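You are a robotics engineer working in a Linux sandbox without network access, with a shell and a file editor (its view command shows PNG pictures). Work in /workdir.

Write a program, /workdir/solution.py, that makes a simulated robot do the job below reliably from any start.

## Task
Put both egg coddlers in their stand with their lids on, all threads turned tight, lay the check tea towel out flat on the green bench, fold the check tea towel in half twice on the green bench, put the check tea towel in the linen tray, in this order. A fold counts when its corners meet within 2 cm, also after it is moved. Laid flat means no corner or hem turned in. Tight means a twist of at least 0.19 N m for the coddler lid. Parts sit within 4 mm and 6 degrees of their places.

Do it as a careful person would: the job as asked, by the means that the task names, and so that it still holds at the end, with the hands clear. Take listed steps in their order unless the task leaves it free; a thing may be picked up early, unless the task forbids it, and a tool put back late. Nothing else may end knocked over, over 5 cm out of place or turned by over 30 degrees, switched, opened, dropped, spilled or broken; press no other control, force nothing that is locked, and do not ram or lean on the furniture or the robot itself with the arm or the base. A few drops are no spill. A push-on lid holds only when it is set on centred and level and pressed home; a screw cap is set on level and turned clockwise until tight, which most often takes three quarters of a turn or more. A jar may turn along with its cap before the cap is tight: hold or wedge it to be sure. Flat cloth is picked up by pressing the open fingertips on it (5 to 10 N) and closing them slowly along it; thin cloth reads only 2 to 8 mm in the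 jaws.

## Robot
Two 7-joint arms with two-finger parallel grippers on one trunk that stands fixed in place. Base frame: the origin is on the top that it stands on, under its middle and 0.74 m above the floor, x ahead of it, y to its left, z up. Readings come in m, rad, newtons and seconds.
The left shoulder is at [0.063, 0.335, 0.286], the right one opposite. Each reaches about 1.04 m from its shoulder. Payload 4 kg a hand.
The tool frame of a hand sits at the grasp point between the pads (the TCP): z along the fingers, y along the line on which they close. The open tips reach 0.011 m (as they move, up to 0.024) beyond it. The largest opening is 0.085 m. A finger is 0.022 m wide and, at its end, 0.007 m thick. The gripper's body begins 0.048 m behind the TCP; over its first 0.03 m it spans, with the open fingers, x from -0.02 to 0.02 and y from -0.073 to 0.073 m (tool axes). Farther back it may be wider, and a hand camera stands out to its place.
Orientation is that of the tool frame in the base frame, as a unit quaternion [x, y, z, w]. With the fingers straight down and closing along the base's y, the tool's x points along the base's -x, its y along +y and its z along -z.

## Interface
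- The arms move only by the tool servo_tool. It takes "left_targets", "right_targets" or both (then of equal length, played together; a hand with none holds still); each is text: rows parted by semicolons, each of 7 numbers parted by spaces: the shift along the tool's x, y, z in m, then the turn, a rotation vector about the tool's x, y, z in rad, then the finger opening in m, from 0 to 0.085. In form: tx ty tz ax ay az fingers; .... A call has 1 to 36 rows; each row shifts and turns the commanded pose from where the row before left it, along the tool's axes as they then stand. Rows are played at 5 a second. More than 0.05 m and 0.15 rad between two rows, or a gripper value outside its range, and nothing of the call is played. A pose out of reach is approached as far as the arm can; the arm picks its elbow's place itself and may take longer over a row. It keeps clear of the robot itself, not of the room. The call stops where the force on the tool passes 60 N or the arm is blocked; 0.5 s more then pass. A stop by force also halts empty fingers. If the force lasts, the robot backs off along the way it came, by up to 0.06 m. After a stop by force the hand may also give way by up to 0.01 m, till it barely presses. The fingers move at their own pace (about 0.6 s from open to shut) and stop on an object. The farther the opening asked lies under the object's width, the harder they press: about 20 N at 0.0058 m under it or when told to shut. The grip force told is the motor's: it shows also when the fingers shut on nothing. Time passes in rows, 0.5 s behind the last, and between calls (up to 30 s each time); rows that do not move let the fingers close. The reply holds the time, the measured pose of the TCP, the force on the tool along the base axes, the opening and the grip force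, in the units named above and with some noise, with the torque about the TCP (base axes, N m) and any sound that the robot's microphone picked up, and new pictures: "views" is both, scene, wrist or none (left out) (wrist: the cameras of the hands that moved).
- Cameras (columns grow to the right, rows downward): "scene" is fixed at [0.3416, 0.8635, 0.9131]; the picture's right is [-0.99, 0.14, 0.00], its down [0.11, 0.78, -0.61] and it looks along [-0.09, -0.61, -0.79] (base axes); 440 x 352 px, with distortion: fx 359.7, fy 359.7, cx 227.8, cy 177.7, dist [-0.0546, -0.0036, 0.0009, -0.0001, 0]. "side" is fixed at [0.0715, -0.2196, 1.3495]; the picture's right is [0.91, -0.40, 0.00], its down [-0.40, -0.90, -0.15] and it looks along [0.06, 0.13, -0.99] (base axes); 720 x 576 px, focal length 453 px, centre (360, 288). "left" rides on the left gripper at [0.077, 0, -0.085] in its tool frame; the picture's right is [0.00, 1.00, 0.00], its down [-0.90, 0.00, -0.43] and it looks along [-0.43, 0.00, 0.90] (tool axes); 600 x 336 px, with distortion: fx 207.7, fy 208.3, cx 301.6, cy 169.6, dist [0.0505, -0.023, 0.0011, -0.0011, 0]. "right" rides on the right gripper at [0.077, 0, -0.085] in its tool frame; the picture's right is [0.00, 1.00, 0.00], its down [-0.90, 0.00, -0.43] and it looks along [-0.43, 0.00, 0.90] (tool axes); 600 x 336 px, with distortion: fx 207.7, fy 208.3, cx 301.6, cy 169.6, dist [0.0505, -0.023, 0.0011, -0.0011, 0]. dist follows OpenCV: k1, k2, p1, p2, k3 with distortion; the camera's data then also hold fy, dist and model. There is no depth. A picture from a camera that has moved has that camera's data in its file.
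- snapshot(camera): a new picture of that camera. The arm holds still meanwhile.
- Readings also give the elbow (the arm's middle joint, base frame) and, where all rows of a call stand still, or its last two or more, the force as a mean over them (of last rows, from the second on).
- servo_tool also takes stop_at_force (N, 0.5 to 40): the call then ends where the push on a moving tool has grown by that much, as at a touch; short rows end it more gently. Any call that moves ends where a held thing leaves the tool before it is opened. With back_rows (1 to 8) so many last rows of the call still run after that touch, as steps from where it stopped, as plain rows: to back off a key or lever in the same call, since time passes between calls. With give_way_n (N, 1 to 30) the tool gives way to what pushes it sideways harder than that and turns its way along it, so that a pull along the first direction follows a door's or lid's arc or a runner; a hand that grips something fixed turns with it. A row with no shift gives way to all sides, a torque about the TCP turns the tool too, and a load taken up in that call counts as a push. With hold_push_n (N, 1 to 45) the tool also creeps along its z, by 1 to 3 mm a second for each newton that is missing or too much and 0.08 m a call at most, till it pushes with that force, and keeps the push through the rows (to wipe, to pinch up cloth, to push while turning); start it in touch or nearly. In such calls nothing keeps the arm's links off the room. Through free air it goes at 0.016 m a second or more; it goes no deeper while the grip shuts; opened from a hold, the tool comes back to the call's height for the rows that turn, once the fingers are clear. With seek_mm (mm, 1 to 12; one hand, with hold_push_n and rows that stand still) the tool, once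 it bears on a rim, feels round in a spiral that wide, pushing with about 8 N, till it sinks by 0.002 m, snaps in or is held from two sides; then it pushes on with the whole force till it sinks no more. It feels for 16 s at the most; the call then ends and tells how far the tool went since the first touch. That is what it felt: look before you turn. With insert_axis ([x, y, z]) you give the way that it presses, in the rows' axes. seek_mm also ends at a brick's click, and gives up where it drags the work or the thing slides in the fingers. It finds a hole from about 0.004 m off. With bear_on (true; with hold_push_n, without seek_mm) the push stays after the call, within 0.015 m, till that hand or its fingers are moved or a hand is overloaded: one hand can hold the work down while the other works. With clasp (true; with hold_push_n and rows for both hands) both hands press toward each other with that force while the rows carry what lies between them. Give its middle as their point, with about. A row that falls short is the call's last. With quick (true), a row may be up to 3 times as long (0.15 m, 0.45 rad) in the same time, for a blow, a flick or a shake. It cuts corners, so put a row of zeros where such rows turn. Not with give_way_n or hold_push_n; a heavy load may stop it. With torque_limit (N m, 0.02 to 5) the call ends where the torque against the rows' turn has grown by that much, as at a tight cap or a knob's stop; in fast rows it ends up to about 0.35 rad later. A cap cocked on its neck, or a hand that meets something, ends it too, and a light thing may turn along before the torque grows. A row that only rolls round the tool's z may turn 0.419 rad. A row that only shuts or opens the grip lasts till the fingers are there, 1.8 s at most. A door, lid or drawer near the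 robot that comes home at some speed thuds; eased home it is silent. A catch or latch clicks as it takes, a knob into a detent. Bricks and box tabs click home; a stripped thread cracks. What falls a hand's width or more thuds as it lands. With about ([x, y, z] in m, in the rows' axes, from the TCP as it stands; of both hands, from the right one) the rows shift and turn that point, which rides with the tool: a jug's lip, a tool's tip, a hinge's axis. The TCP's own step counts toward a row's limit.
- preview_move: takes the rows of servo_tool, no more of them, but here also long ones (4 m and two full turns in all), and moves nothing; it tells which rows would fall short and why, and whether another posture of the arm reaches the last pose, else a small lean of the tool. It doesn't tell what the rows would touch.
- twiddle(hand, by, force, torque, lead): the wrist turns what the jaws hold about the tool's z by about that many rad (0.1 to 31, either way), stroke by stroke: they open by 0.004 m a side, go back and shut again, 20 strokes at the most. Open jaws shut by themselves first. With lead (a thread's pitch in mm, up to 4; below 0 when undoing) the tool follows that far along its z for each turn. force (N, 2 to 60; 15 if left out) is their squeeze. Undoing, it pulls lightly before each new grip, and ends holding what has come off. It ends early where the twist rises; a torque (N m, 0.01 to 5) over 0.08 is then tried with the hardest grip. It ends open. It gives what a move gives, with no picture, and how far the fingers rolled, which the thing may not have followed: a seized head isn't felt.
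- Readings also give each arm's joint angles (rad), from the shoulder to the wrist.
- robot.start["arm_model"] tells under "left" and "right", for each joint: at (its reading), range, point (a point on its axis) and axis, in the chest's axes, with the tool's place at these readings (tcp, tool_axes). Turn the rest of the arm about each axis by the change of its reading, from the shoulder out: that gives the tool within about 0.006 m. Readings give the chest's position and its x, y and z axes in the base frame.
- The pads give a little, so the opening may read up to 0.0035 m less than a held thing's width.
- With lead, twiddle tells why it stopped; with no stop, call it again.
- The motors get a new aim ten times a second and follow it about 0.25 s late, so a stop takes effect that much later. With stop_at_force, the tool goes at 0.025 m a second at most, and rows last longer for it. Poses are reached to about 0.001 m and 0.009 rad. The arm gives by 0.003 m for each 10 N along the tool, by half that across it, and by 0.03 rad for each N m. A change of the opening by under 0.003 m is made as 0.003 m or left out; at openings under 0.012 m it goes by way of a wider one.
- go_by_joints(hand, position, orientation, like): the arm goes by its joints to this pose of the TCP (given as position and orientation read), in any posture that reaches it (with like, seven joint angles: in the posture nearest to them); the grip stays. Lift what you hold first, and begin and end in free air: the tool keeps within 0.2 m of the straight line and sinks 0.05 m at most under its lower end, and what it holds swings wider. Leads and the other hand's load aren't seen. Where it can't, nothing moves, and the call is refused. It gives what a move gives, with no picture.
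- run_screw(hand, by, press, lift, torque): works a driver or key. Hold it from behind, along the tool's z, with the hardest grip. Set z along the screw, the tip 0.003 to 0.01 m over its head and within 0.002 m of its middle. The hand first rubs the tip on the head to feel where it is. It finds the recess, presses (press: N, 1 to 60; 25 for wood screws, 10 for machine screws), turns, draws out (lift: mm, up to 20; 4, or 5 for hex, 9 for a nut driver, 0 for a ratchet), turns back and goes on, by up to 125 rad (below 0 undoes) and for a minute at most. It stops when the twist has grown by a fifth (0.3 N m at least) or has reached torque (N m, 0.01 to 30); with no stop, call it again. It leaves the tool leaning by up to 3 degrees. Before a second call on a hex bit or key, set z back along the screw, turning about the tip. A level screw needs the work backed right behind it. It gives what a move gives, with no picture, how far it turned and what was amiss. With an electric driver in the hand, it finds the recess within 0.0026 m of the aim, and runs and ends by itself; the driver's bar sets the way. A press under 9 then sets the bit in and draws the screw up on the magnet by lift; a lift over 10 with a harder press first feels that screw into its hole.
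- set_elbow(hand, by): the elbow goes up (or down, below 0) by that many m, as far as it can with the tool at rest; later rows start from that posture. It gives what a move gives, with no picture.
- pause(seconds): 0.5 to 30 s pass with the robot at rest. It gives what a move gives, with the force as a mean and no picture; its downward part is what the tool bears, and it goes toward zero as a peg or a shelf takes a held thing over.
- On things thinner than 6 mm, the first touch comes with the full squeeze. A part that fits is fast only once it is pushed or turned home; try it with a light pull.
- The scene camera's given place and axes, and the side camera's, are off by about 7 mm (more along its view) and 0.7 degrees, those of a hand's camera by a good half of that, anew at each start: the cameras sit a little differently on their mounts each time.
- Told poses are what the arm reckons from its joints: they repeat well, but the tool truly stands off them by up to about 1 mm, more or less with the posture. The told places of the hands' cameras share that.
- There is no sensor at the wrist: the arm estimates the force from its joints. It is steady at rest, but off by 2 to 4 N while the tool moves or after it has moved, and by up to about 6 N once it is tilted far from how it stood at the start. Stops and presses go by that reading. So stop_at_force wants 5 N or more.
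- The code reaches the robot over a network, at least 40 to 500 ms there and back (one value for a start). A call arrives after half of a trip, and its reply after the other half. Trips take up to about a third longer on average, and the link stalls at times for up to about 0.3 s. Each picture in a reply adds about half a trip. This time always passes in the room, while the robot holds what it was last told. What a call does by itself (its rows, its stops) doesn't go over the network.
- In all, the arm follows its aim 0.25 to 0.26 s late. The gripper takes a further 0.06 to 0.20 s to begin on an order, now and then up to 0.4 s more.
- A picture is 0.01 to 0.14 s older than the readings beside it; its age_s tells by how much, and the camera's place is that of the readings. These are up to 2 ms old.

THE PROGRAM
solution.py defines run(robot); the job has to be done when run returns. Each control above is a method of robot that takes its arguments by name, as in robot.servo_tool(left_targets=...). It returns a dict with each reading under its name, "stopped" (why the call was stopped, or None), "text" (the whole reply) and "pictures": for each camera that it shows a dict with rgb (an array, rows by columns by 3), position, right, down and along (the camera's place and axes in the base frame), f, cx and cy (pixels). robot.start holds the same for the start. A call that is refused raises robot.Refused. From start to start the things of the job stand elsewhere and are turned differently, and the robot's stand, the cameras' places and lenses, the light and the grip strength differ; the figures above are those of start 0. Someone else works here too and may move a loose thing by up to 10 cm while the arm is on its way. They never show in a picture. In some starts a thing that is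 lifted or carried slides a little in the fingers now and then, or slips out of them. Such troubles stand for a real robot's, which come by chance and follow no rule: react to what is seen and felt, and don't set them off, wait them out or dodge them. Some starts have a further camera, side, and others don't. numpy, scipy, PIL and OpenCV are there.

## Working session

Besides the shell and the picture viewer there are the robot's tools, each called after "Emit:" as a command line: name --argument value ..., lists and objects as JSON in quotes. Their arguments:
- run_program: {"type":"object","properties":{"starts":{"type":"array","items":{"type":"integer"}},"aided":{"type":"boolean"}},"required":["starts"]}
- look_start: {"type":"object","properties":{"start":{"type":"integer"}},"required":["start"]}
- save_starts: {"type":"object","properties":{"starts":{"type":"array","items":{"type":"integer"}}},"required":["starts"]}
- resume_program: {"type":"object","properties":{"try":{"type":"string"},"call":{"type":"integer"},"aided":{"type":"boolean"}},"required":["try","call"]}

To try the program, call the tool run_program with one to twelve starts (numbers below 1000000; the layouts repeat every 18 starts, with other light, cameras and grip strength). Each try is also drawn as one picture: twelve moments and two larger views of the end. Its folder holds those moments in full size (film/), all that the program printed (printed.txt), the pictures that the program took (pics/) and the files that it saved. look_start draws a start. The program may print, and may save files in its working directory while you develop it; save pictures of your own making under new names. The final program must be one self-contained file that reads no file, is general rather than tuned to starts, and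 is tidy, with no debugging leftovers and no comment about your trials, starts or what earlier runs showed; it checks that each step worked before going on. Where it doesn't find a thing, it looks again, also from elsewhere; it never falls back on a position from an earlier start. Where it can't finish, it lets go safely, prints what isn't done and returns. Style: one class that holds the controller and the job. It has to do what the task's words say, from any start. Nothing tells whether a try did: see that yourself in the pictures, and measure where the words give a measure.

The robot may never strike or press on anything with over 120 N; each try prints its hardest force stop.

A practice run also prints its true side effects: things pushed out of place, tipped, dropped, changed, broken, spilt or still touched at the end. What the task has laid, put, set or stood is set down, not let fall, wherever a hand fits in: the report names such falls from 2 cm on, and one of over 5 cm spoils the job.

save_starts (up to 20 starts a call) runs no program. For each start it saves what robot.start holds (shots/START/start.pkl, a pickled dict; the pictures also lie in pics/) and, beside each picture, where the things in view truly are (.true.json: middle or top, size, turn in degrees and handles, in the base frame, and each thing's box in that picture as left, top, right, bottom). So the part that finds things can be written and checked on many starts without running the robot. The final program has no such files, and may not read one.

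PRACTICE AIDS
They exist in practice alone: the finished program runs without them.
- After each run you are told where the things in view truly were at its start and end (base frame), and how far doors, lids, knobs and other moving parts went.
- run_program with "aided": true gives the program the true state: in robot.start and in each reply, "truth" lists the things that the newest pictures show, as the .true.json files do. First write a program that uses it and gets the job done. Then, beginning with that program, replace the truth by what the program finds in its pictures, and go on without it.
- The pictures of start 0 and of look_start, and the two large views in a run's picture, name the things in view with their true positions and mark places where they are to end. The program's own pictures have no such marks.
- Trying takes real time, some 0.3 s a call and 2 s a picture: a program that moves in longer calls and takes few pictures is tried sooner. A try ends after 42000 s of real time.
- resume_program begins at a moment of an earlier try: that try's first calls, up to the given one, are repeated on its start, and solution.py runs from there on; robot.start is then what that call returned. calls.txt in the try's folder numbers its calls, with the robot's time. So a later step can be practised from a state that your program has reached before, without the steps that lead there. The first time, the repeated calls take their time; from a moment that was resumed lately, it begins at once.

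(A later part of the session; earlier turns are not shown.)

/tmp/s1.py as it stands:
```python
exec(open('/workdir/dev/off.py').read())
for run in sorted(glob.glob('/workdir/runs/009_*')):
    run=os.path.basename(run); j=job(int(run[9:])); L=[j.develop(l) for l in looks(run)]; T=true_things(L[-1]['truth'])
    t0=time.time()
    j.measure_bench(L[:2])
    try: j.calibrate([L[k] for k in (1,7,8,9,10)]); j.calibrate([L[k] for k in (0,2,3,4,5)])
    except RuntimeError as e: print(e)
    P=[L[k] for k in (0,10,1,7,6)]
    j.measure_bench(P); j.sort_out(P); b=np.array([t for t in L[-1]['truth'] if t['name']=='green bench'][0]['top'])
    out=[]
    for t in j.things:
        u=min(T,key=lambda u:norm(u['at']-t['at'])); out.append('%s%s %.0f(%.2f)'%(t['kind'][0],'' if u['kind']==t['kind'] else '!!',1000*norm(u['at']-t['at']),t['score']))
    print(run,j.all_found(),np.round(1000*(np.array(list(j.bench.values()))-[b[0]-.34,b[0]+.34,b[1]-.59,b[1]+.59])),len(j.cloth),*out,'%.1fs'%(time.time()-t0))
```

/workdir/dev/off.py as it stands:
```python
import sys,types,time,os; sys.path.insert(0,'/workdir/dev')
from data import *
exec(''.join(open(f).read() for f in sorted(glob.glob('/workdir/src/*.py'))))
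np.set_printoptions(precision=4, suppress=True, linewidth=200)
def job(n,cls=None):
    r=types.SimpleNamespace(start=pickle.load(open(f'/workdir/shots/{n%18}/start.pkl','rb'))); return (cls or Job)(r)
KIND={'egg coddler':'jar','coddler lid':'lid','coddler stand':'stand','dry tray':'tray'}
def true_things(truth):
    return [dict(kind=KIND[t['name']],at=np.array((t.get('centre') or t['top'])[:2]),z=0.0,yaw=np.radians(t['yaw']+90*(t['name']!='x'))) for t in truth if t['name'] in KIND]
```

```bash
cd /workdir && cat src/00_head.py src/10_motion.py
```

```text
"""Close two egg coddlers and stand them in their stand; spread, fold and stow a tea towel.

A pose is the vector (x, y, z, yaw, tilt, roll). The hand camera sits on the side that yaw points to;
a positive tilt swings the fingers from straight down toward that side, a positive roll to its left.
"""
from contextlib import suppress
from itertools import product

import cv2
import numpy as np
from scipy import ndimage, optimize
from scipy.spatial.transform import Rotation

HANDS = ("left", "right")
TROUBLES = (RuntimeError, ValueError)   # a step that fails, or pictures that make no sense
OPEN = 0.085
TO_WRIST = 0.31
SHOULDER = 0.286
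MAST = ((0.0, 0.0, 0.025, 2.0), (0.0, 0.0, 0.055, 0.12))   # upright cylinders: x, y, radius, top

BENCH_DEPTH = 0.68
FAR = 1500                          # pixels this far out stand for what a camera cannot show
CELL = 0.004                        # grain of the maps of the bench
SURVEY = (((0.32, 0.14, 0.33, -1.57, 0.2), (0.4, 0.3, 0.33, 0, 0.15), (0.3, 0.3, 0.33, 1.57, 0.3),
           (0.24, 0.54, 0.33, 1.57, 0.15)),
          ((0.12, 0.62, 0.25, 1.57, 0), (0.42, 0.5, 0.25, 0, 0.1), (0.42, 0.1, 0.25, 0, 0.1)),
          ((0.3, 0.5, 0.22, 0.8, -0.1), (0.28, 0.12, 0.22, -0.8, -0.1), (0.36, -0.12, 0.3, -1.57, 0.3)))

WELL, WELL_FLOOR = 0.036, 0.012     # a well's distance from the stand's middle, and its floor
LID_RESTS = 0.0525                  # height of a lid's lower edge while it rests loose on a jar
SEATED = 0.0897                     # the TCP is below this while it presses on a lid that is home
FEEL = 0.003 * np.array([(0, 0), (1, 0), (-1, 0), (0, 1), (0, -1)])   # where to feel for the way past a rim
SWEEP = 5.4                         # turn of one screwing stroke
BULK = {"jar": [(0.027, 0.058)], "lid": [(0.029, 0.013), (0.012, 0.035)],
        "coddler": [(0.029, 0.063), (0.012, 0.085)]}                      # radius and top
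GRIPS = {"jar": (0.053, 0.028), "lid": (0.0236, 0.0155), "coddler": (0.0236, 0.065)}   # width, height of tips

LONG, SHORT = 0.432, 0.314          # the towel's sides
PITCH = 0.048                       # size of its checks
FINE = 0.002                        # grain of the map of the towel
TIP = 0.026                         # height of the TCP while the fingertips stand on cloth
BITE = 0.031                        # how far from a hem it is pinched
BRUSH = 0.0007                      # height of fingertips that pass over flat cloth, but catch a turned hem
SKEW, JUT = 0.31, 0.049             # folded once, it lies this much askew, a corner this far over the bench's edge
SLANT = 1.2                         # roll of a hand that takes a jutting corner
NIP = 0.05                          # opening of that hand
TRAY = np.array([0.1375, 0.1075])   # half of the tray's length and width


def wrap(angle):
    return (angle + np.pi) % (2 * np.pi) - np.pi


def heading(angle):
    return np.stack([np.cos(angle), np.sin(angle)], -1)


def bearing(vector):
    return np.arctan2(vector[..., 1], vector[..., 0])


def norm(vector):
    return np.linalg.norm(vector, axis=-1)


def unit(vector):
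    return vector / norm(vector)[..., None]


def tool_axes(pose):
    """The tool's x, y and z as the columns of a matrix, for one pose or an array of them."""
    c, s = np.cos(pose[..., 3]), np.sin(pose[..., 3])
    ct, st = np.cos(pose[..., 4]), np.sin(pose[..., 4])
    x, y, z = (np.stack(axis, -1) for axis in ((ct * c, ct * s, st), (s, -c, 0 * c), (st * c, st * s, -ct)))
    cr, sr = np.cos(pose[..., 5:]), np.sin(pose[..., 5:])
    return np.stack([x, cr * y + sr * z, cr * z - sr * y], -1)


def stance(place, z=0.0, yaw=0.0, tilt=0.0):
    """The pose, or the poses, at these places."""
    place = np.asarray(place, float)
    return np.stack(np.broadcast_arrays(place[..., 0], place[..., 1], z, yaw, tilt, 0), -1)


def leftward(vector):
    return vector[..., ::-1] * [-1, 1]


def raised(pose, by):
    return pose + stance((0, 0), by)


def at_height(pose, z):
    pose = np.array(pose, float)
    pose[..., 2] = z
    return pose


def blend(start, end, steps):
    """Evenly spaced states after start, up to end, along the last axis but one."""
    share = np.linspace(0, 1, steps + 1)[1:, None]
    return start[..., None, :] + share * (end - start)[..., None, :]


def tip_reach(gap):
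    """How far the fingertips stand beyond the TCP at this opening."""
    return np.interp(gap, [0, 0.035, 0.058, OPEN], [0.027, 0.0255, 0.021, 0.012])


def hand_balls(gap):
    """Balls (x, y, z, radius) in the tool frame that cover the hand; the first two are the tips."""
    tip, half = tip_reach(gap), gap / 2
    pairs = [(0, half + 0.002, tip - 0.008, 0.008), (0, half + 0.005, tip - 0.026, 0.012),
             (0, half + 0.012, -0.035, 0.017), (0, max(half + 0.01, 0.04), -0.065, 0.021),
             (0, 0.015, -0.115, 0.04), (0.085, 0.033, -0.097, 0.022)]
    middle = [(0.08, 0, -0.097, 0.022), (0, 0, -0.07, 0.022)]
    middle += [(0, 0, -back, 0.047) for back in (0.16, 0.21, 0.26, TO_WRIST)]
    return np.array([(x, side * y, z, r) for x, y, z, r in pairs for side in (1, -1)] + middle)


def cylinder_gap(balls, cylinders):
    """Distances between balls (..., 4) and upright cylinders (n, 4), as (..., n)."""
    across = norm(balls[..., None, :2] - cylinders[:, :2]) - cylinders[:, 2]
    above = balls[..., None, 2] - cylinders[:, 3]
    outside = np.hypot(np.maximum(across, 0), np.maximum(above, 0))
    return outside + np.minimum(np.maximum(across, above), 0) - balls[..., None, 3]


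def grid(x0, x1, y0, y1, cell):
    """Places on the bench as a picture: rows run along x and columns along y."""
    return np.stack(np.meshgrid(np.arange(x0, x1, cell), np.arange(y0, y1, cell), indexing="ij"), -1)


def sample(image, pixels):
    return cv2.remap(image, pixels, None, cv2.INTER_LINEAR)


def largest(mask, weights=1):
    """The connected part of a mask that holds the most weight."""
    labels, count = ndimage.label(mask)
    sums = ndimage.sum_labels(mask * weights, labels, np.arange(count + 1))
    return (labels == np.argmax(sums)) & mask


def summit(values):
    """Row and column of the highest value, to a fraction, and that value (0 if it lies on the edge)."""
    row, column = np.unravel_index(np.argmax(values), values.shape)
    if not (0 < row < values.shape[0] - 1 and 0 < column < values.shape[1] - 1):
        return np.array([row, column], float), 0.0
    lines = np.array([values[row - 1:row + 2, column], values[row, column - 1:column + 2]])
    return [row, column] + lines @ (-0.5, 0, 0.5) / (lines @ (-1, 2, -1) + 1e-9), values[row, column]


def body(*rings, core=(0, 0)):
    """Points of a convex body: level rings (radius, height), drawn out round a core of these half sizes."""
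    out = heading((np.arange(32) + 0.5) * np.pi / 16)
    return np.vstack([np.c_[radius * out + np.sign(out) * core, np.full(32, z)] for radius, z in rings])


SHAPES = {"jar": body((0.0268, 0.02), (0.0268, 0.046), (0.0244, 0.0562)),
          "lid": body((0.028, 0.011), (0.0095, 0.0335)),
          "coddler": body((0.0268, 0.02), (0.0268, 0.046), (0.028, 0.061), (0.0095, 0.0835)),
          "stand": body((0.0305, 0.001), (0.0305, 0.0105), core=(0.0405, 0.005)),
          "tray": body((0.013, 0.001), (0.013, 0.027), core=(0.126, 0.095))}
LOOKS = {"jar": ("grey", 0.046), "lid": ("grey", 0.011), "coddler": ("grey", 0.058),
         "stand": ("brown", 0.01), "tray": ("tan", 0.025)}   # the layer that shows a thing, height of its outline


class Job:
    """The controller of the two arms, and the job that they do."""

    def __init__(self, robot):
        self.robot = robot
        self.now = dict(robot.start)
        self.grip = {hand: OPEN for hand in HANDS}
        chest = np.array(self.now["chest position"])
        self.arms = {}
        for hand in HANDS:
            arm = {key: np.array(value, float) for key, value in robot.start["arm_model"][hand].items()}
            arm["point"] += chest
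            arm["tcp"] += chest
            arm["axis"] /= norm(arm["axis"])[:, None]
            arm["tool_axes"] = Rotation.from_matrix(arm["tool_axes"].T).as_matrix()
            self.arms[hand] = arm
        self.base = {hand: self.arms[hand]["point"][0, :2] for hand in HANDS}
        self.mount = {hand: np.zeros(6) for hand in HANDS}
        self.bench = {"back": -0.1, "front": 0.7}
        self.things, self.settled, self.cloth, self.overview = [], [], np.zeros((0, 2)), []
        self.taken = self.towel = self.tray_home = self.folds = self.margin = None
        self.lane, self.lane_clear = 0.0, False
        self.misses, self.pulls, self.brushed, self.draws = 0, 0, 0, []
        self.chance = np.random.default_rng(0)

    # ------------------------------------------------------------------ readings and rows

    def call(self, control, **arguments):
        try:
            reply = getattr(self.robot, control)(**arguments)
        except self.robot.Refused as refusal:
            raise RuntimeError(f"the robot refused {control}: {refusal}") from refusal
        self.now.update(reply)
        return reply

    def pose(self, hand):
        axes = Rotation.from_quat(self.now[hand + "_orientation"]).as_matrix()
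        return np.r_[self.now[hand + "_position"], bearing(axes[:, 0]), np.arcsin(axes[2, 0]),
                     np.arctan2(-axes[2, 1], -axes[2, 2])]

    def gap(self, hand):
        return self.now[hand + "_finger_gap"]

    def play(self, paths, grips=None, **options):
        """Play one row for each pose of the hands' paths. Returns why it stopped, or None."""
        texts = {}
        for hand, path in paths.items():
            places = np.vstack([self.now[hand + "_position"], path[:, :3]])
            turns = Rotation.concatenate([Rotation.from_quat(self.now[hand + "_orientation"]),
                                          Rotation.from_matrix(tool_axes(path))])
            back = turns[:-1].inv()
            openings = np.broadcast_to((grips or {}).get(hand, self.grip[hand]), len(path))
            rows = np.c_[back.apply(np.diff(places, axis=0)), (back * turns[1:]).as_rotvec(), openings]
            texts[hand] = [" ".join(f"{value:.5f}" for value in row) for row in rows]
            self.grip[hand] = float(openings[-1])
        for first in range(0, len(path), 36):
            targets = {hand + "_targets": "; ".join(rows[first:first + 36]) for hand, rows in texts.items()}
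            stopped = self.call("servo_tool", **targets, **options)["stopped"]
            if stopped:
                return stopped
        return None

    def roll(self, hand, turns, grips, **options):
        """Rows that stay in place and only roll about the fingers or work them."""
        turns, grips = np.broadcast_arrays(turns, grips)
        self.grip[hand] = float(grips[-1])
        rows = "; ".join(f"0 0 0 0 0 {turn:.4f} {grip:.4f}" for turn, grip in zip(turns, grips))
        return self.call("servo_tool", **{hand + "_targets": rows}, **options)["stopped"]

    def fingers(self, hand, opening):
        self.roll(hand, [0], opening)
        return self.gap(hand)

    def paced(self, corners, step=0.042, ease=False):
        """Rows along the lines through the hands' corners, all hands keeping time."""
        lines = {}
        for hand, way in corners.items():
            lines[hand] = np.vstack([self.pose(hand), way])
            lines[hand][0, 3] = lines[hand][1, 3] - wrap(lines[hand][1, 3] - lines[hand][0, 3])
        moves = np.stack([np.diff(line, axis=0) for line in lines.values()])
        effort = np.maximum(norm(moves[..., :3]) / step, norm(moves[..., 3:]) / 0.135).max(0)
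        clock = np.r_[0, np.cumsum(effort + 1e-6)]
        share = np.linspace(0, 1, int(clock[-1] * (1.5 if ease else 1)) + 2)[1:]
        ticks = clock[-1] * (share ** 2 * (3 - 2 * share) if ease else share)
        return {hand: np.stack([np.interp(ticks, clock, column) for column in line.T], -1)
                for hand, line in lines.items()}

    def move(self, hand, way, grip=None, step=0.042, **options):
        """Go in straight lines through one pose or several. Returns why it stopped, or None."""
        return self.play(self.paced({hand: way}, step), None if grip is None else {hand: grip}, **options)

    def arrives(self, hand, way, **options):
        """Move through free air. False if the hand is stopped or falls short."""
        stopped = self.move(hand, way, **options)
        return not stopped and norm(self.pose(hand)[:3] - np.atleast_2d(way)[-1, :3]) < 0.012

    def go(self, hand, way, **options):
        if not self.arrives(hand, way, **options):
            raise RuntimeError(f"the {hand} hand did not arrive")

    # ------------------------------------------------------------------ planning

    def chain(self, hand, angles):
        """Joint points, joint axes, TCP and tool axes for a batch of joint angles."""
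        arm = self.arms[hand]
        turn, shift = np.tile(np.eye(3), (len(angles), 1, 1)), np.zeros((len(angles), 3))
        points, axes = [], []
        for point, axis, angle in zip(arm["point"], arm["axis"], (angles - arm["at"]).T):
            points.append(turn @ point + shift)
            axes.append(turn @ axis)
            turn = turn @ Rotation.from_rotvec(angle[:, None] * axis).as_matrix()
            shift = points[-1] - turn @ point
        return np.stack(points, 1), np.stack(axes, 1), turn @ arm["tcp"] + shift, turn @ arm["tool_axes"]

    def arm_balls(self, hand, angles, gap):
        """Balls that cover the hand, then the forearm, then the upper arm, in the base frame."""
        points, _, tcp, axes = self.chain(hand, angles)
        local = hand_balls(gap)
        centres = np.concatenate([tcp[:, None] + local[:, :3] @ axes.transpose(0, 2, 1),
                                  blend(points[:, 5], points[:, 3], 4), blend(points[:, 3], points[:, 1], 5)], 1)
        radii = np.r_[local[:, 3], [0.05] * 9]
        return np.concatenate([centres, np.broadcast_to(radii[:, None], centres.shape[:2] + (1,))], -1)

    def follow(self, hand, paths, angles=None):
        """Joint angles along a batch of paths, as the servo would find them, and what they miss by."""
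        angles = np.broadcast_to(self.now[hand + "_joint angles"] if angles is None else angles, (len(paths), 7))
        course, misses, limits = [], [], self.arms[hand]["range"]
        for poses in paths.transpose(1, 0, 2):
            for _ in range(3):
                points, axes, tcp, turned = self.chain(hand, angles)
                twist = Rotation.from_matrix(tool_axes(poses) @ turned.transpose(0, 2, 1)).as_rotvec()
                error = np.c_[poses[:, :3] - tcp, twist]
                slopes = np.concatenate([np.cross(axes, tcp[:, None] - points), axes], -1)
                square = slopes.transpose(0, 2, 1) @ slopes + 1e-4 * np.eye(6)
                ease = np.clip(angles, limits[:, 0] + 0.25, limits[:, 1] - 0.25) - angles
                rest = error[..., None] - slopes.transpose(0, 2, 1) @ ease[..., None]
                angles = angles + np.clip(ease + (slopes @ np.linalg.solve(square, rest))[..., 0], -0.4, 0.4)
            course.append(angles)
            misses.append(norm(error[:, :3]))
        return np.stack(course, 1), np.stack(misses, 1)

    def slack(self, hand, paths, gap=None, skip=(), angles=None, beside=None):
        """For each path, the least room (m) that it leaves to joint limits, the robot and the things.

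        beside holds the joint angles of the other arm along the paths, if that moves too.
        """
        course, misses = self.follow(hand, paths, angles)
        limits = self.arms[hand]["range"]
        rooms = [0.12 * np.minimum(course - limits[:, 0], limits[:, 1] - course).min(-1),
                 0.12 * (course[..., 3] - 0.35), 0.05 - 10 * misses]
        balls = self.arm_balls(hand, course.reshape(-1, 7), self.grip[hand] if gap is None else gap)
        balls = balls.reshape(course.shape[:2] + (-1, 4))
        other = HANDS[hand == "left"]
        fixed = np.array(MAST + ((*self.base[other], 0.05, 0.35),))
        rooms.append(cylinder_gap(balls, fixed).min((-1, -2)) - 0.012)
        rooms.append(cylinder_gap(balls[:, :, :-7], np.array([(*self.base[hand], 0.05, 0.35)])).min((-1, -2)) - 0.012)
        rooms.append((balls[..., 0] - balls[..., 3]).min(-1) - self.bench["back"] - 0.01)
        aloft = np.maximum(balls[..., 2] + 0.01, balls[..., 0] - self.bench["front"]) - balls[..., 3]
        rooms.append(aloft[..., 2:].min(-1))
        things = [cylinder for thing in self.things if not any(thing is one for one in skip)
                  for cylinder in self.cylinders(thing)]
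        if things:
            rooms.append(2 * cylinder_gap(balls, np.array(things)).min((-1, -2)))
        if beside is None:
            theirs = self.arm_balls(other, np.array([self.now[other + "_joint angles"]]), self.grip[other])[0]
        else:
            theirs = self.arm_balls(other, beside.reshape(-1, 7), gap).reshape(course.shape[:2] + (1, -1, 4))
        apart = norm(balls[..., None, :3] - theirs[..., :3]) - balls[..., None, 3] - theirs[..., 3]
        rooms = np.array(rooms + [apart.min((-1, -2)) - 0.012])
        if angles is None:      # a tight spot that the arm is in already must not keep it from leaving
            rooms -= np.minimum(rooms[..., :1] - 0.01, 0) * np.linspace(1, 0, rooms.shape[-1])
        return np.min(rooms, axis=(0, 2))

    def twist(self, hand, poses):
        """How far the hand is turned in these poses from the way that its arm points."""
        return wrap(poses[..., 3] - bearing(poses[..., :2] - self.base[hand]))

    def routes(self, hand, start, goals, over, varied=False):
        """Paths from start to the goals: up to the height over, round the arm's base, and down.

        Varied ones, but for the first, swerve to the arm's own side and time their parts by chance.
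        """
        start, goals = np.broadcast_arrays(start, goals)
        ends = []
        for pose in (start, goals):
            away = pose[..., :2] - self.base[hand]
            ends.append(np.stack([norm(away), bearing(away), np.maximum(pose[..., 2], over),
                                  self.twist(hand, pose), pose[..., 4], pose[..., 5]], -1))
        share, swerve = np.linspace(0, 1, 17)[:, None], 0
        if varied:
            amount = np.linspace(0, 1, len(goals))[:, None, None] ** 0.5
            late, early = 0.4 * amount * self.chance.random((2, len(goals), 1, 6))
            swerve = amount * self.chance.random(late.shape) * np.sin(np.pi * share)
            swerve *= (0.08, np.sign(self.base[hand][1]), 0.1, 0, 0, 0)
            share = np.clip((share - late) / (1 - late - early), 0, 1)
        polar = ends[0][..., None, :] + share * (ends[1] - ends[0])[..., None, :] + swerve
        arc = np.concatenate([self.base[hand] + polar[..., :1] * heading(polar[..., 1]), polar[..., 2:]], -1)
        arc[..., 3] += polar[..., 1]
        first, last = arc[..., 0, :], arc[..., -1, :]
        return np.concatenate([blend(at_height(first, start[..., 2]), first, 3), arc[..., 1:, :],
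                               blend(last, at_height(last, goals[..., 2]), 5)], -2)

    def pick_route(self, hand, goals, over, gap=None, skip=(), merit=0.0):
        """The best of the routes to several goals that would all do, or None if none is free."""
        start = self.pose(hand)
        paths = self.routes(hand, start, goals, over)
        room = self.slack(hand, paths, gap, skip)
        turning = norm(paths[:, -1, 3:] - paths[:, 0, 3:])
        best = np.argmax(np.minimum(room, 0.03) + np.where(room > 0, merit - 0.002 * turning, -1))
        return paths[best] if room[best] > 0 else None

    def elbow_up(self, hand, pose):
        """Joint angles that reach a pose with the elbow up."""
        azimuth, sense = bearing(pose[:2] - self.base[hand]), np.sign(self.arms[hand]["axis"][0, 2])
        seed = [sense * azimuth, 0.4, 0, 1.8, 0, 1.0, sense * wrap(pose[3] - azimuth)]
        return self.follow(hand, np.tile(pose, (1, 4, 1)), np.array(seed))[0][0, -1]

    def rest(self, hand):
        return stance(self.base[hand] + [0.32, 0], 0.33, 0, 0.15)

    def unwind(self, hand, pose):
        """Go by the joints to a pose in free air, into the posture with the elbow up."""
        self.call("go_by_joints", hand=hand, position=pose[:3].tolist(), like=self.elbow_up(hand, pose).tolist(),
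                  orientation=Rotation.from_matrix(tool_axes(pose)).as_quat().tolist())

    def lift_elbow(self, hand, slump=0.01):
        """Bring an elbow that has swung sideways, and so sunk by more than slump, back up.

        An upright upper arm picks up a twist instead, which is taken out.
        """
        for _ in range(2):
            points = self.chain(hand, np.array([self.now[hand + "_joint angles"]]))[0][0]
            line = unit(points[5] - points[1])
            out = points[3] - points[1] - line * (line @ (points[3] - points[1]))
            missing = norm(out) * norm(line[:2]) - out[2]
            if missing > slump:
                self.call("set_elbow", hand=hand, by=min(float(missing) + 0.005, 0.3))
            if missing < 0.3:
                break
        _, lean, twist = np.abs(self.now[hand + "_joint angles"][:3])
        if lean < 0.35 and twist > 0.7 and self.pose(hand)[2] > 0.05:
            with suppress(RuntimeError):
                self.unwind(hand, self.pose(hand))

    def planned(self, hand, plan):
        """The path that plan() gives from here or, failing that, from a fresh posture."""
        self.lift_elbow(hand, 0.07)
        path = plan()
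        if path is None:
            here = self.pose(hand)
            away = here[:2] - self.base[hand]
            fresh = stance(self.base[hand] + away * max(1, 0.32 / norm(away)), max(here[2], 0.22), bearing(away))
            self.move(hand, self.routes(hand, here, fresh, 0.22))
            self.unwind(hand, fresh)
            path = plan()
        return path

    def travel(self, hand, goals, grip=None, over=0.2, needed=True):
        """Take the empty hand through the air to one of these poses, the earlier ones preferred."""
        goals = np.atleast_2d(goals)
        if norm(self.pose(hand)[:3] - goals[0, :3]) < 0.005 and abs(wrap(self.pose(hand)[3] - goals[0, 3])) < 0.05:
            return True
        merit = -0.003 * np.arange(len(goals))
        path = self.planned(hand, lambda: self.pick_route(hand, goals, over, grip, merit=merit))
        there = path is not None and self.arrives(hand, path, grip=grip)
        if needed and not there:
            raise RuntimeError(f"the {hand} hand finds no free way")
        return there

    def park(self, hand):
        side = np.sign(self.base[hand][1])
        self.travel(hand, self.rest(hand) + stance((0, side * 0.05)), grip=OPEN)
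        self.lift_elbow(hand)
```

```bash
cd /workdir && cat dev/devbase.py dev/y1.py dev/y3.py dev/y4.py dev/b1.py dev/s1.py dev/ed.py; diff src_040/50_towel.py src/50_towel.py | head -5
```

```text
# ======================= DEV =======================
import builtins, pickle, traceback, re
np.set_printoptions(precision=4, suppress=True, linewidth=200)
_log=open('log.txt','w')
def log(*a): builtins.print(*a,file=_log,flush=True)
_said=[]
def print(*a):
    log('PRINT',*a)
    if a not in _said: builtins.print(*[str(x)[:70] for x in a])
    _said.append(a)
    if _said.count(a)>5: raise SystemError('limit')
class DevJob(Job):
    def __init__(s,robot):
        s.truth=robot.start.get('truth'); s.npic=0; s.ncall=0
        Job.__init__(s,robot)
        s.layout=None
    def call(s,control,**a):
        r=Job.call(s,control,**a); s.ncall+=1
        if r.get('truth'):
            names={t['name'] for t in r['truth']}
            s.truth=r['truth']+[t for t in (s.truth or []) if t['name'] not in names]
        if re.search('short|could not|reach|thud|sound|heard',r.get('text','').split('truth')[0][:1500]): log('  [%d] TEXT'%s.ncall,[l[:200] for l in r['text'].split('\n') if re.search('short|could not|reach|thud|sound|heard',l)][:2])
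        if r.get('stopped'): log('  [%d] stopped:'%s.ncall,r['stopped'][:110])
        return r
    def true(s,name): return [t for t in s.truth or [] if t['name']==name]
    def look(s,hand,tag=''):
        p=Job.look(s,hand); s.npic+=1
        q={k:v for k,v in p.items() if k in('rgb','position','right','down','along','f','fy','cx','cy','dist','hand','gap','angles','gaps')}
        q['truth']=s.truth; q['tag']=tag; q['pose']=s.pose(hand); q['call']=s.ncall
        pickle.dump(q,open('look%03d.pkl'%s.npic,'wb')); return p
    def note(s,tag,hand='left'):
        r=s.now; p=s.pose(hand); extra=''
        if s.truth and s.true('egg coddler'):
            a,b=[min(s.true(n),key=lambda t:norm(np.array(t['centre'][:2])-p[:2])) for n in('egg coddler','coddler lid')]
            extra='jar %s %s lid %s tilt %s rel %d'%(a['centre'],a.get('tilt'),b['centre'],b.get('tilt'),(a['yaw']-b['yaw'])%360)
        log('[%d] %.0fs'%(s.ncall,r['time_s']),tag,p,'gap',r[hand+'_finger_gap'],r[hand+'_grip_force'],'F',r[hand+'_wrist_force'],'Mz',r[hand+'_moment'][2],extra)
    def errors(s,things):
        out=[]
        for t in things:
            n={'jar':'egg coddler','coddler':'egg coddler','lid':'coddler lid','stand':'coddler stand','tray':'dry tray'}[t['kind']]
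            c=[np.array((u.get('centre') or u['top'])[:2]) for u in s.true(n)]
            if c: out.append('%s %s (%.2f)'%(t['kind'],np.round(1000*min((t['at']-x for x in c),key=norm),1),t.get('score',0)))
        return ' '.join(out)
    def locate(s,thing,picture,*a):
        try: Job.locate(s,thing,picture,*a)
        finally: log('  [%d] locate pic %d'%(s.ncall,s.npic),s.errors([dict(thing,score=s.fit(dict(thing),[picture]))]))
    def sort_out(s,pictures):
        Job.sort_out(s,pictures); log('[%d] survey'%s.ncall,s.bench,s.errors(s.things))
    def calibrate(s,pictures):
        r=Job.calibrate(s,pictures); log('calibrated',r,len(pictures),s.mount[pictures[0]['hand']]*1000); return r
    def main(s): pass
def run(robot):
    job=Experiment(robot)
    try: job.main()
    except Exception: log(traceback.format_exc()); builtins.print('FAILED',traceback.format_exc()[-100:])
class Towel(DevJob):
    LIMIT=99
    def know(s):
        K={'egg coddler':'jar','coddler lid':'lid','coddler stand':'stand','dry tray':'tray'}
        s.things=[dict(kind=K[t['name']],at=np.array((t.get('centre') or t['top'])[:2]),z=0.0,yaw=np.radians(t['yaw']+90)) for t in s.truth if t['name'] in K]
        s.settled=[t for t in s.things if t['kind']!='tray']
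    def state(s):
        t=s.true('check tea towel')
        if not t: return ''
        t=t[0]; c=np.array(t['own_corners'])
        return '%s open %s top %s'%(str(np.round(1000*c).astype(int).tolist()).replace(', ',','),t.get('lies_open'),t.get('top_z'))
    def scene(s,tag):
        r=s.call('snapshot',camera='scene'); s.nsc=getattr(s,'nsc',0)+1
        cv2.imwrite('sc%02d_%s.png'%(s.nsc,tag),r['pictures']['scene']['rgb'][:,:,::-1])
    def note(s,tag,hand='left'):
        if not s.towel: return DevJob.note(s,tag,hand)
        if tag[:4] in('room','side'): return log('  ',tag)
        log('[%d] %.0fs'%(s.ncall,s.now['time_s']),tag,*['%s %.4f F%s'%(s.pose(h).round(3),s.gap(h),np.round(s.now[h+'_wrist_force'])) for h in HANDS])
    def view(s,height=0.43):
        p=Job.view(s,height); log('[%d] %.0fs VIEW pics %d'%(s.ncall,s.now['time_s'],s.npic),s.state())
        pickle.dump(dict(bench=s.bench,mount=s.mount,settled=s.settled,lane=s.lane,tray_home=s.tray_home),open('state.pkl','wb')); return p
    def hems(s):
        h=Job.hems(s); log('   hems',[(int(100*norm(r[0]-r[-1])+2),int(c[0]),int(c[1])) for r,c in h])
        s.rounds=getattr(s,'rounds',0)+1
        if s.rounds>s.LIMIT: raise SystemError('limit')
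        return h
    def shake_out(s): log('  ACT shake'); Job.shake_out(s)
    def drag(s,*a): log('  ACT drag'); return Job.drag(s,*a)
    def fold_once(s): log('  ACT fold1'); Job.fold_once(s)
    def fold_again(s): log('  ACT fold2'); Job.fold_again(s)
    def smooth(s):
        r=Job.smooth(s)
        if r: log('  ACT brush')
        return r
    def fetch(s): log('  ACT fetch'); Job.fetch(s)
    def stow(s): log('  ACT stow'); Job.stow(s)
    def lay(s,p): s.note('hang'); s.scene('hang'); return Job.lay(s,p)
    def unwind(s,h,p): log('   unwind',h); Job.unwind(s,h,p)
    def see_tray(s):
        t=Job.see_tray(s); u=s.true('dry tray'); log('   tray',t['at'],np.degrees(wrap(2*t['yaw'])/2).round(1),s.errors([t]),u and (u[0]['yaw']+180)%180-90); return t
    def clear_lane(s): Job.clear_lane(s); log('lane',s.lane,s.bench)
class Experiment(Towel):
    LIMIT=30
    def fold_again(s):
        s.n2=getattr(s,'n2',0)+1
        if s.n2>4: raise SystemError('limit')
        Towel.fold_again(s)
    def release(s):
        if s.folds==2: s.scene('rel'); log('   before release',s.state())
        Towel.release(s)
    def nip(s,hand,pose):
        Towel.nip(s,hand,pose); s.look(hand,'nip'); log('   nip pic',s.npic,s.state())
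    def main(s):
        s.run(); log('END',s.now['time_s'],s.state())
class Experiment(Towel):
    force=None; tests=0
    def towel_step(s):
        if s.now['time_s']>640: return False
        return Job.towel_step(s)
    def fold_once(s):
        kind=('F-trap','FL')[(s.tests+s.seed//2)%2]; s.tests+=1; log('  FLAT; TEST',kind)
        s.folds=None; s.force=kind; s.brushed=1e9; s.pulls=2
        s.spread(); s.force=None; s.draws=[('away',9,9),('x',9,9)]
    def options(s):
        o=Job.options(s)
        return [x for x in o if x[0][0]==('in' if s.force=='IN' else 'flipped') and (x[0][2]<.33)==(s.force!='FL')] if s.force else o
    def main(s):
        global BRUSH
        s.seed=int(1000*s.true('dry tray')[0]['top'][0]); BRUSH=(0.0002,.001)[s.seed%2]; log('BRUSH',BRUSH)
        s.draws=[('away',9,9),('x',9,9)]
        s.know(); s.get_ready(); s.do_towel(); log('END',s.now['time_s'],s.state())
"""b1.py RUN [starts]: per view: pic number, open, excess, stray, next action"""
import sys,re,glob
for d in sorted(glob.glob('/workdir/runs/%s_start*'%sys.argv[1])):
    s=d.split('start')[-1]
    if sys.argv[2:] and s not in sys.argv[2:]: continue
    out=[]; cur=None
    for l in open(d+'/log.txt'):
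        m=re.search(r'VIEW pics (\d+).*?(?:open (\S+))?(?: top (\S+))?$',l.strip())
        if m: cur=dict(p=m[1],o=m[2],top=m[3],e=None,a=[]); out.append(cur); continue
        if cur is None: continue
        m=re.search(r'sides \[(.*?)\] stray (\S+)',l)
        if m and cur['e'] is None: cur['e']='%s s%d'%(','.join('%d'%round(1000*float(x)) for x in m[1].split()),1000*float(m[2]))
        m=re.search(r'ACT (.*)',l)
        if m:
            t=m[1].split(); cur['a'].append(t[0] if t[0]!='hem' else t[-1]+t[1]+t[2])
        if 'FLAT' in l: cur['a'].append('FLAT')
        if 'PRINT' in l: cur['a'].append('!!'+l[20:40].strip())
        if 'brushed' in l: cur['n']=cur.get('n',0)+1
        m=None
        if m: cur['a'].append('%s/%s'%(max(eval(m[2])),m[1]))
    print(s,open(d+'/log.txt').readline().strip(),' | '.join('p%s %s (%s) %s'%(c['p'],c['o'],c['e'],' '.join(c['a'])+str(c.get('n',''))) for c in out if c['e']))
import re,glob,sys,json,numpy as np,itertools
def spread(s):
    c=np.array(json.loads(s)); return int(max(np.linalg.norm(a-b) for a,b in itertools.combinations(c,2)))
for d in sorted(glob.glob('/workdir/runs/%s_start*'%sys.argv[1])):
    if sys.argv[2:] and d.split('start')[1] not in sys.argv[2:]: continue
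    txt=open(d+'/log.txt').read(); o=[]
    for part in txt.split('VIEW pics')[1:]:
        op=re.search(r'open (\S+)',part); acts=re.findall(r'ACT (.*)',part)
        if not acts: continue
        a=acts[-1]; m=re.match(r'hem (\d+) c(\d) \[(.*?)\] \[(.*?)\]',a)
        if m:
            p,q=np.array(m[3].split(),float),np.array(m[4].split(),float); l=p-q; f=np.degrees(np.arctan2(l[1],l[0]))-90; f=(f+180)%360-180
            a='%s%sc%s@%d'%('AWAY' if 'away' in a or '  away' in part else 'F' if 'flipped' in a else '',m[1],m[2],f)+('' if 'laid' in part else '!')
        elif a=='shake' and 'laid' not in part: a+='!'
        if 'stow' in acts[0]: a='stow(%d)'%(spread(re.search(r'\[\[.*?\]\]',part)[0]) if op else 0)+'+'.join(['']+acts[1:])
        elif len(acts)>1 and not m: a='+'.join(acts)
        o.append('%s>%s'%(op[1].replace('0.','.') if op else part.split()[0],a))
    print(d[-3:],*o)
def sub(p,a,b):
    s=open(p).read(); assert s.count(a)==1,(p,a,s.count(a)); open(p,'w').write(s.replace(a,b))
def between(p,a,b,new):
    s=open(p).read(); i=s.index(a); k=s.index(b,i) if b else len(s); open(p,'w').write(s[:i]+new+s[k:])
H,M,K,D,S,C,T,R=('/workdir/src/%s.py'%n for n in '00_head 10_motion 20_camera 30_coddlers 40_seeing 45_cloth 50_towel 90_run'.split())
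113,116c113
<         """Stations that lay the towel out behind an edge that is held this far apart.
< 
<         When spreading has stalled, the trailing end is first drawn right over the bench's edge, which opens it.
<         """
```

```bash
cd /workdir && python3 dev/s1.py 040; cat dev/v5.py; python3 dev/b1.py 040 1014 1016 1022
```

```text
008 33>shake 35>34c2@-2 37>F37c1@-177 39>AWAY42c2@179 41>drag 43>fold1 45>fold2 48>stow(0)+drag
009 38>shake! 40>shake! 42>shake! 44>shake 46>F35c2@-151 48>F39c2@179 50>F39c2@-179 52>AWAY42c2@179 54>drag 56>fold1 58>fold2 63>18c0@101 65>F21c2@174! 67>F19c1@177 69>35c0@106 71>F39c1@-151 73>AWAY42c2@-172 75>drag 77>fold1 79>fold2 82>stow(0)+drag
010 38>shake 40>F28c1@-155 42>F24c1@-125 44>32c0@86 46>AWAY40c2@177 48>drag 50>fold1 52>fold2 55>stow(0)+drag
011 38>shake! 40>shake! 42>shake 44>F26c1@-115 46>34c1@90 48>F39c2@179 50>AWAY40c2@177 52>drag 54>fold1 56>fold2 59>stow(0)+drag
012 37>shake 39>AWAY41c2@-174 41>drag 43>fold1 45>fold2 48>stow(0)+drag
013 44>shake 46>F24c1@-120 48>F35c1@89 50>F39c2@-179 52>AWAY39c2@179 54>drag 56>31c2@-92 58>38c0@-90 60>AWAY42c2@-179 62>drag 64>fold1 66>fold2 69>stow(0)+drag
014 44>shake 46>F22c1@119 48>33c1@-92 50>F38c1@-179 52>27c2@-90 54>AWAY42c2@-88 56>drag 58>fold1 60>fold2 65>21c1@102! 67>22c2@99 69>F20c2@-179! 71>F19c2@179! 73>shake 75>F30c2@-180 77>AWAY39c2@-92 79>drag 81>F39c2@178 83>AWAY40c2@178 85>drag 87>30c2@-93 89>37c2@-90 91>F30c2@-91 93>F39c2@-93 95>F39c2@179 97>AWAY39c2@-177 99>drag 101>30c2@-91 103>F38c2@90 105>AWAY40c2@178 107>drag 109>AWAY40c2@179 111>drag 113>31c2@-91 115>F42c1@90 117>AWAY42c2@178 119>drag 121>AWAY41c2@179 123>drag 125>F41c2@-180
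016 38>shake 40>F37c1@-163 42>F21c0@125! 44>hem 20 c0 [ 0.3084 -0.1784] [ 0.4557 -0.0702] flipped+shake 46>hem 20 c0 [ 0.2953 -0.1812] [ 0.4548 -0.0841] flipped+shake 48>F36c2@170 50>AWAY41c2@-178 52>drag 54>fold1 56>fold2 61>21c2@100 63>18c1@-3 65>22c0@-76 67>F22c1@-121 69>27c2@89 71>41c1@88 73>AWAY42c2@-179 75>drag 77>fold1 79>fold2 82>stow(0)+drag 92>fetch 96>shake 98>F27c0@-139 100>F27c1@148 102>F23c1@140 104>F26c1@-177 106>26c2@-90 108>39c2@-90 110>F42c1@-179 112>AWAY41c2@-179 114>drag 116>AWAY42c2@179 118>drag 120>30c2@-90 122>41c1@90 124>AWAY41c2@-179 126>drag 128>AWAY41c2@-177 130>drag 132>28c2@89 134>38c0@88
021 45>shake 47>F21c1@116 49>AWAY39c2@-97 51>drag 53>fold1 55>fold2 58>stow(0)+drag
022 39>shake 41>F26c1@167 43>F25c1@126 45>28c1@-89 47>F36c1@179 49>F39c2@-176 51>40c0@1 53>AWAY43c2@-174 55>drag 57>AWAY42c2@-178 59>drag 61>30c2@91 63>31c1@-89 65>AWAY42c2@179 67>drag 69>AWAY42c2@-179 71>drag 73>F30c2@89 75>F30c1@-89 77>F37c1@-178 79>F39c2@-177 81>27c2@-88 83>29c0@92! 85>30c0@94 87>21c0@79 89>32c1@94 91>F28c2@-88 93>F30c1@92 95>F33c2@177 97>F35c2@178! 99>shake! 101>shake! 103>shake! 105>shake
023 50>shake! 52>shake 54>22c1@-113 56>41c1@-88 58>fold1 60>fold2 63>stow(0)+drag
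025 42>shake 44>F34c2@-163 46>24c1@-113 48>F36c0@-92 50>AWAY42c2@-178 52>drag 54>fold1 56>fold2 59>stow(0)+drag
"""v5.py RUN start:pic ... : small top-down sheet with hems and true corners"""
exec(open('/workdir/dev/v2.py').read().split("if __name__")[0])
tiles=[]
for a in sys.argv[2:]:
    s,n=a.split(':'); n=int(n); d='/workdir/runs/%s_start%s'%(sys.argv[1],s); j=job(d); P=[load(j,d,k) for k in (n-1,n)]
    c=np.array([t for t in P[1]['truth'] if t['name']=='check tea towel'][0]['own_corners']) if P[1]['truth'] else []
    for p in P: j.hide(p,j.settled)
    j.map_towel(P); m=j.cloth.mean(0); cell=.00135; pl=grid(m[0]-.22,m[0]+.22,m[1]-.25,m[1]+.25,cell)
    V=[j.from_above(p,pl,.003,'rgb') for p in P]; w=np.array([norm(pl-p['position'][:2])-v[0] for p,v in zip(P,V)]).argmin(0)
    im=np.where(w[...,None]==0,V[0][1],V[1][1]).copy(); px=lambda q:tuple(np.int32((q[:2]-pl[0,0])[::-1]/cell).tolist())
    for h,cs in j.hems():
        cv2.polylines(im,[np.int32([px(q) for q in h])],False,(0,0,255),1)
        for q,k in zip(h[[0,-1]],cs): cv2.circle(im,px(q),3,(0,0,255) if k else (255,255,0),1)
    for q in c: cv2.circle(im,px(q),2,(255,0,255),-1)
    im=im[::-1,::-1].copy(); cv2.putText(im,a,(5,14),0,.5,(255,255,255),2); tiles.append(im[:324,:368])
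while len(tiles)%4: tiles.append(0*tiles[0])
cv2.imwrite('/workdir/view/a.png',np.vstack([np.hstack(tiles[i:i+4]) for i in range(0,len(tiles),4)])[:,:,::-1])
1014 unwind right p44 None (-125,-172,-150,-221 s50) shake | p46 None (-66,-179,-102,25 s38) flipped22c1 | p48 None (142,-417,70,-156 s148) in33c1 | p50 None (-21,-33,-7,-43 s9) flipped38c1 | p52 None (-52,-42,-26,-30 s10) in27c2 | p54 None (111,-150,113,-150 s6) away42c2 | p56 None (-89,0,-88,-3 s7) drag | p58 None (1,-1,2,-1 s5) fold1 | p60 None (-2,1,-2,2 s3) fold2 | p63 None (0,-155,0,-198 s7)  | p65 None (-97,-271,-97,-315 s5) in21c1 | p67 None (-89,-276,-89,-294 s13) in22c2 | p69 None (-140,-218,-141,-216 s9) flipped20c2 | p71 None (-144,-224,-143,-214 s11) flipped19c2 | p73 None (-113,-288,-114,-275 s30) shake | p75 None (-12,-119,2,-122 s26) flipped30c2 | p77 None (85,-119,89,-117 s6) away39c2 | p79 None (-90,-37,-85,-31 s7) drag | p81 None (-6,-31,-2,-32 s10) flipped39c2 | p83 None (-36,-14,-43,-38 s11) away40c2 | p85 None (-96,-19,-98,-24 s6) drag | p87 None (-5,-33,0,-19 s10) in30c2 | p89 None (89,-120,75,-119 s7) in37c2 | p91 None (-26,-14,5,-30 s23) flipped30c2 | p93 None (79,-117,86,-116 s9) flipped39c2 | p95 None (-31,-29,-36,-36 s11) flipped39c2 | p97 None (-27,-31,-53,-27 s12) away39c2 | p99 None (-90,-32,-93,-30 s6) drag | p101 None (-4,-29,-1,-30 s9) in30c2 flipped30c2 in30c2 | p103 None (78,-121,78,-118 s7) in38c2 flipped38c2 | p105 None (-40,-27,-30,-25 s9) away40c2 | p107 None (-83,-31,-98,-16 s6) drag | p109 None (-1,-24,0,-12 s5) away40c2 | p111 None (-99,-21,-98,-18 s5) drag | p113 None (-3,-23,0,-13 s5) in31c2 flipped31c2 in31c2 | p115 None (113,-118,78,-116 s6) in42c1 flipped42c1 | p117 None (-35,0,-34,-8 s14) away42c2 | p119 None (-96,0,-98,-4 s5) drag | p121 None (0,0,2,-1 s13) away41c2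 | p123 None (-89,0,-91,-1 s6) drag | p125 None (1,0,2,-1 s15) flipped31c2 in30c2 flipped30c2 flipped41c2 | p127 None (-53,3,-41,-5 s8) 
1016 unwind right p38 None (-118,-177,-78,-216 s88) shake | p40 None (-124,-29,-218,-27 s30) flipped37c1 | p42 None (-96,-34,-137,-4 s117) flipped21c0 | p44 None (-108,-34,-122,1 s114) flipped20c0 shake | p46 None (-109,-26,-132,2 s113) flipped20c0 shake | p48 None (124,-317,-1,3 s138) flipped36c2 | p50 None (-39,3,-31,-13 s41) away41c2 | p52 None (-99,-2,-96,-2 s6) drag | p54 None (2,-4,-2,-3 s8) fold1 | p56 None (-2,2,-2,-1 s5) fold2 | p59 None (-2,-150,-2,-166 s6)  | p61 None (-100,-268,-100,-282 s10) in21c2 | p63 None (-86,-138,-80,-64 s99) in18c1 | p65 None (-77,-112,-76,-91 s85) in22c0 | p67 None (-87,-98,-78,-94 s84) flipped22c1 | p69 None (-21,-177,-68,-110 s59) in27c2 | p71 None (94,-150,83,-151 s15) in41c1 | p73 None (-7,-1,-10,-8 s9) away42c2 | p75 None (-88,-6,-84,-2 s6) drag | p77 None (1,-5,-2,-4 s7) fold1 | p79 None (-2,1,-2,1 s5) fold2 | p82 None (1,-140,1,-147 s11) stow drag | p96 None (-179,-300,-186,-247 s22) shake | p98 None (-116,-152,-192,-185 s44) flipped27c0 | p100 None (-238,-50,-46,-37 s22) flipped27c1 | p102 None (-218,-118,-43,-111 s29) flipped23c1 | p104 None (59,78,-269,-175 s156) flipped26c1 | p106 None (-35,-176,-32,-92 s29) in26c2 | p108 None (102,-116,86,-130 s13) in39c2 | p110 None (-15,-17,-43,-22 s20) flipped42c1 | p112 None (-35,-10,-34,-16 s10) away41c2 | p114 None (-87,-4,-91,-5 s8) drag | p116 None (-1,-2,-1,-9 s10) away42c2 | p118 None (-88,-2,-91,-6 s6) drag | p120 None (-1,-1,0,-8 s10) in30c2 | p122 None (98,-120,109,-118 s11) in41c1 | p124 None (-29,-5,-32,0 s15) away41c2 | p126 None (-110,-2,-124,-1 s9) drag | p128 None (-26,-1,-33,-1 s8) away41c2 | p130 None (-115,-3,-108,2 s6) drag | p132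 None (-26,3,-30,-2 s9) in28c2 | p134 None (104,-117,96,-121 s14) in38c0 | p136 None (-4,4,-23,-20 s14) 
1022 unwind right p39 None (-142,-233,-92,-230 s64) shake | p41 None (-142,-114,-104,-21 s22) flipped26c1 | p43 None (-41,-160,-51,40 s59) flipped25c1 | p45 None (-5,-113,-18,-119 s18) in28c1 | p47 None (-2,-22,-26,-49 s48) flipped36c1 | p49 None (-34,-30,-52,-32 s11) flipped39c2 | p51 None (-39,-24,-62,-30 s14) in40c0 | p53 None (-41,7,-75,-22 s12) away43c2 | p55 None (-98,4,-104,-8 s18) drag | p57 None (-2,0,-2,-5 s16) away42c2 | p59 None (-98,2,-104,-4 s22) drag | p61 None (-2,-1,-2,-3 s18) in30c2 | p63 None (3,-116,-3,-114 s8) in31c1 | p65 None (-3,5,-31,-17 s50) away42c2 | p67 None (-105,-3,-101,-2 s23) drag | p69 None (-3,4,-2,-2 s20) away42c2 | p71 None (-100,1,-100,0 s22) drag | p73 None (-3,1,0,-3 s20) flipped30c2 | p75 None (-5,-112,-8,-119 s5) flipped30c1 | p77 None (-44,-29,-34,-46 s24) flipped37c1 | p79 None (-36,-27,-37,-33 s11) flipped39c2 | p81 None (-40,-33,-37,-28 s18) in27c2 | p83 None (22,-147,-13,-148 s14) in29c0 | p85 None (34,-157,8,-160 s9) in30c0 | p87 None (-57,-12,-49,-48 s29) in21c0 | p89 None (37,-142,8,-164 s24) in32c1 | p91 None (-26,-4,-6,-23 s41) flipped28c2 | p93 None (12,-114,9,-118 s17) flipped30c1 | p95 None (-38,-92,-30,-104 s11) flipped33c2 | p97 None (-51,-74,-34,-88 s14) flipped35c2 | p99 None (-152,-298,-166,-267 s22) shake | p101 None (-135,-315,-161,-253 s21) shake | p103 None (-125,-356,-63,-198 s37) shake | p105 None (-121,-370,-56,-193 s37) shake | p107 None (-131,-177,8,-145 s61) 
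```

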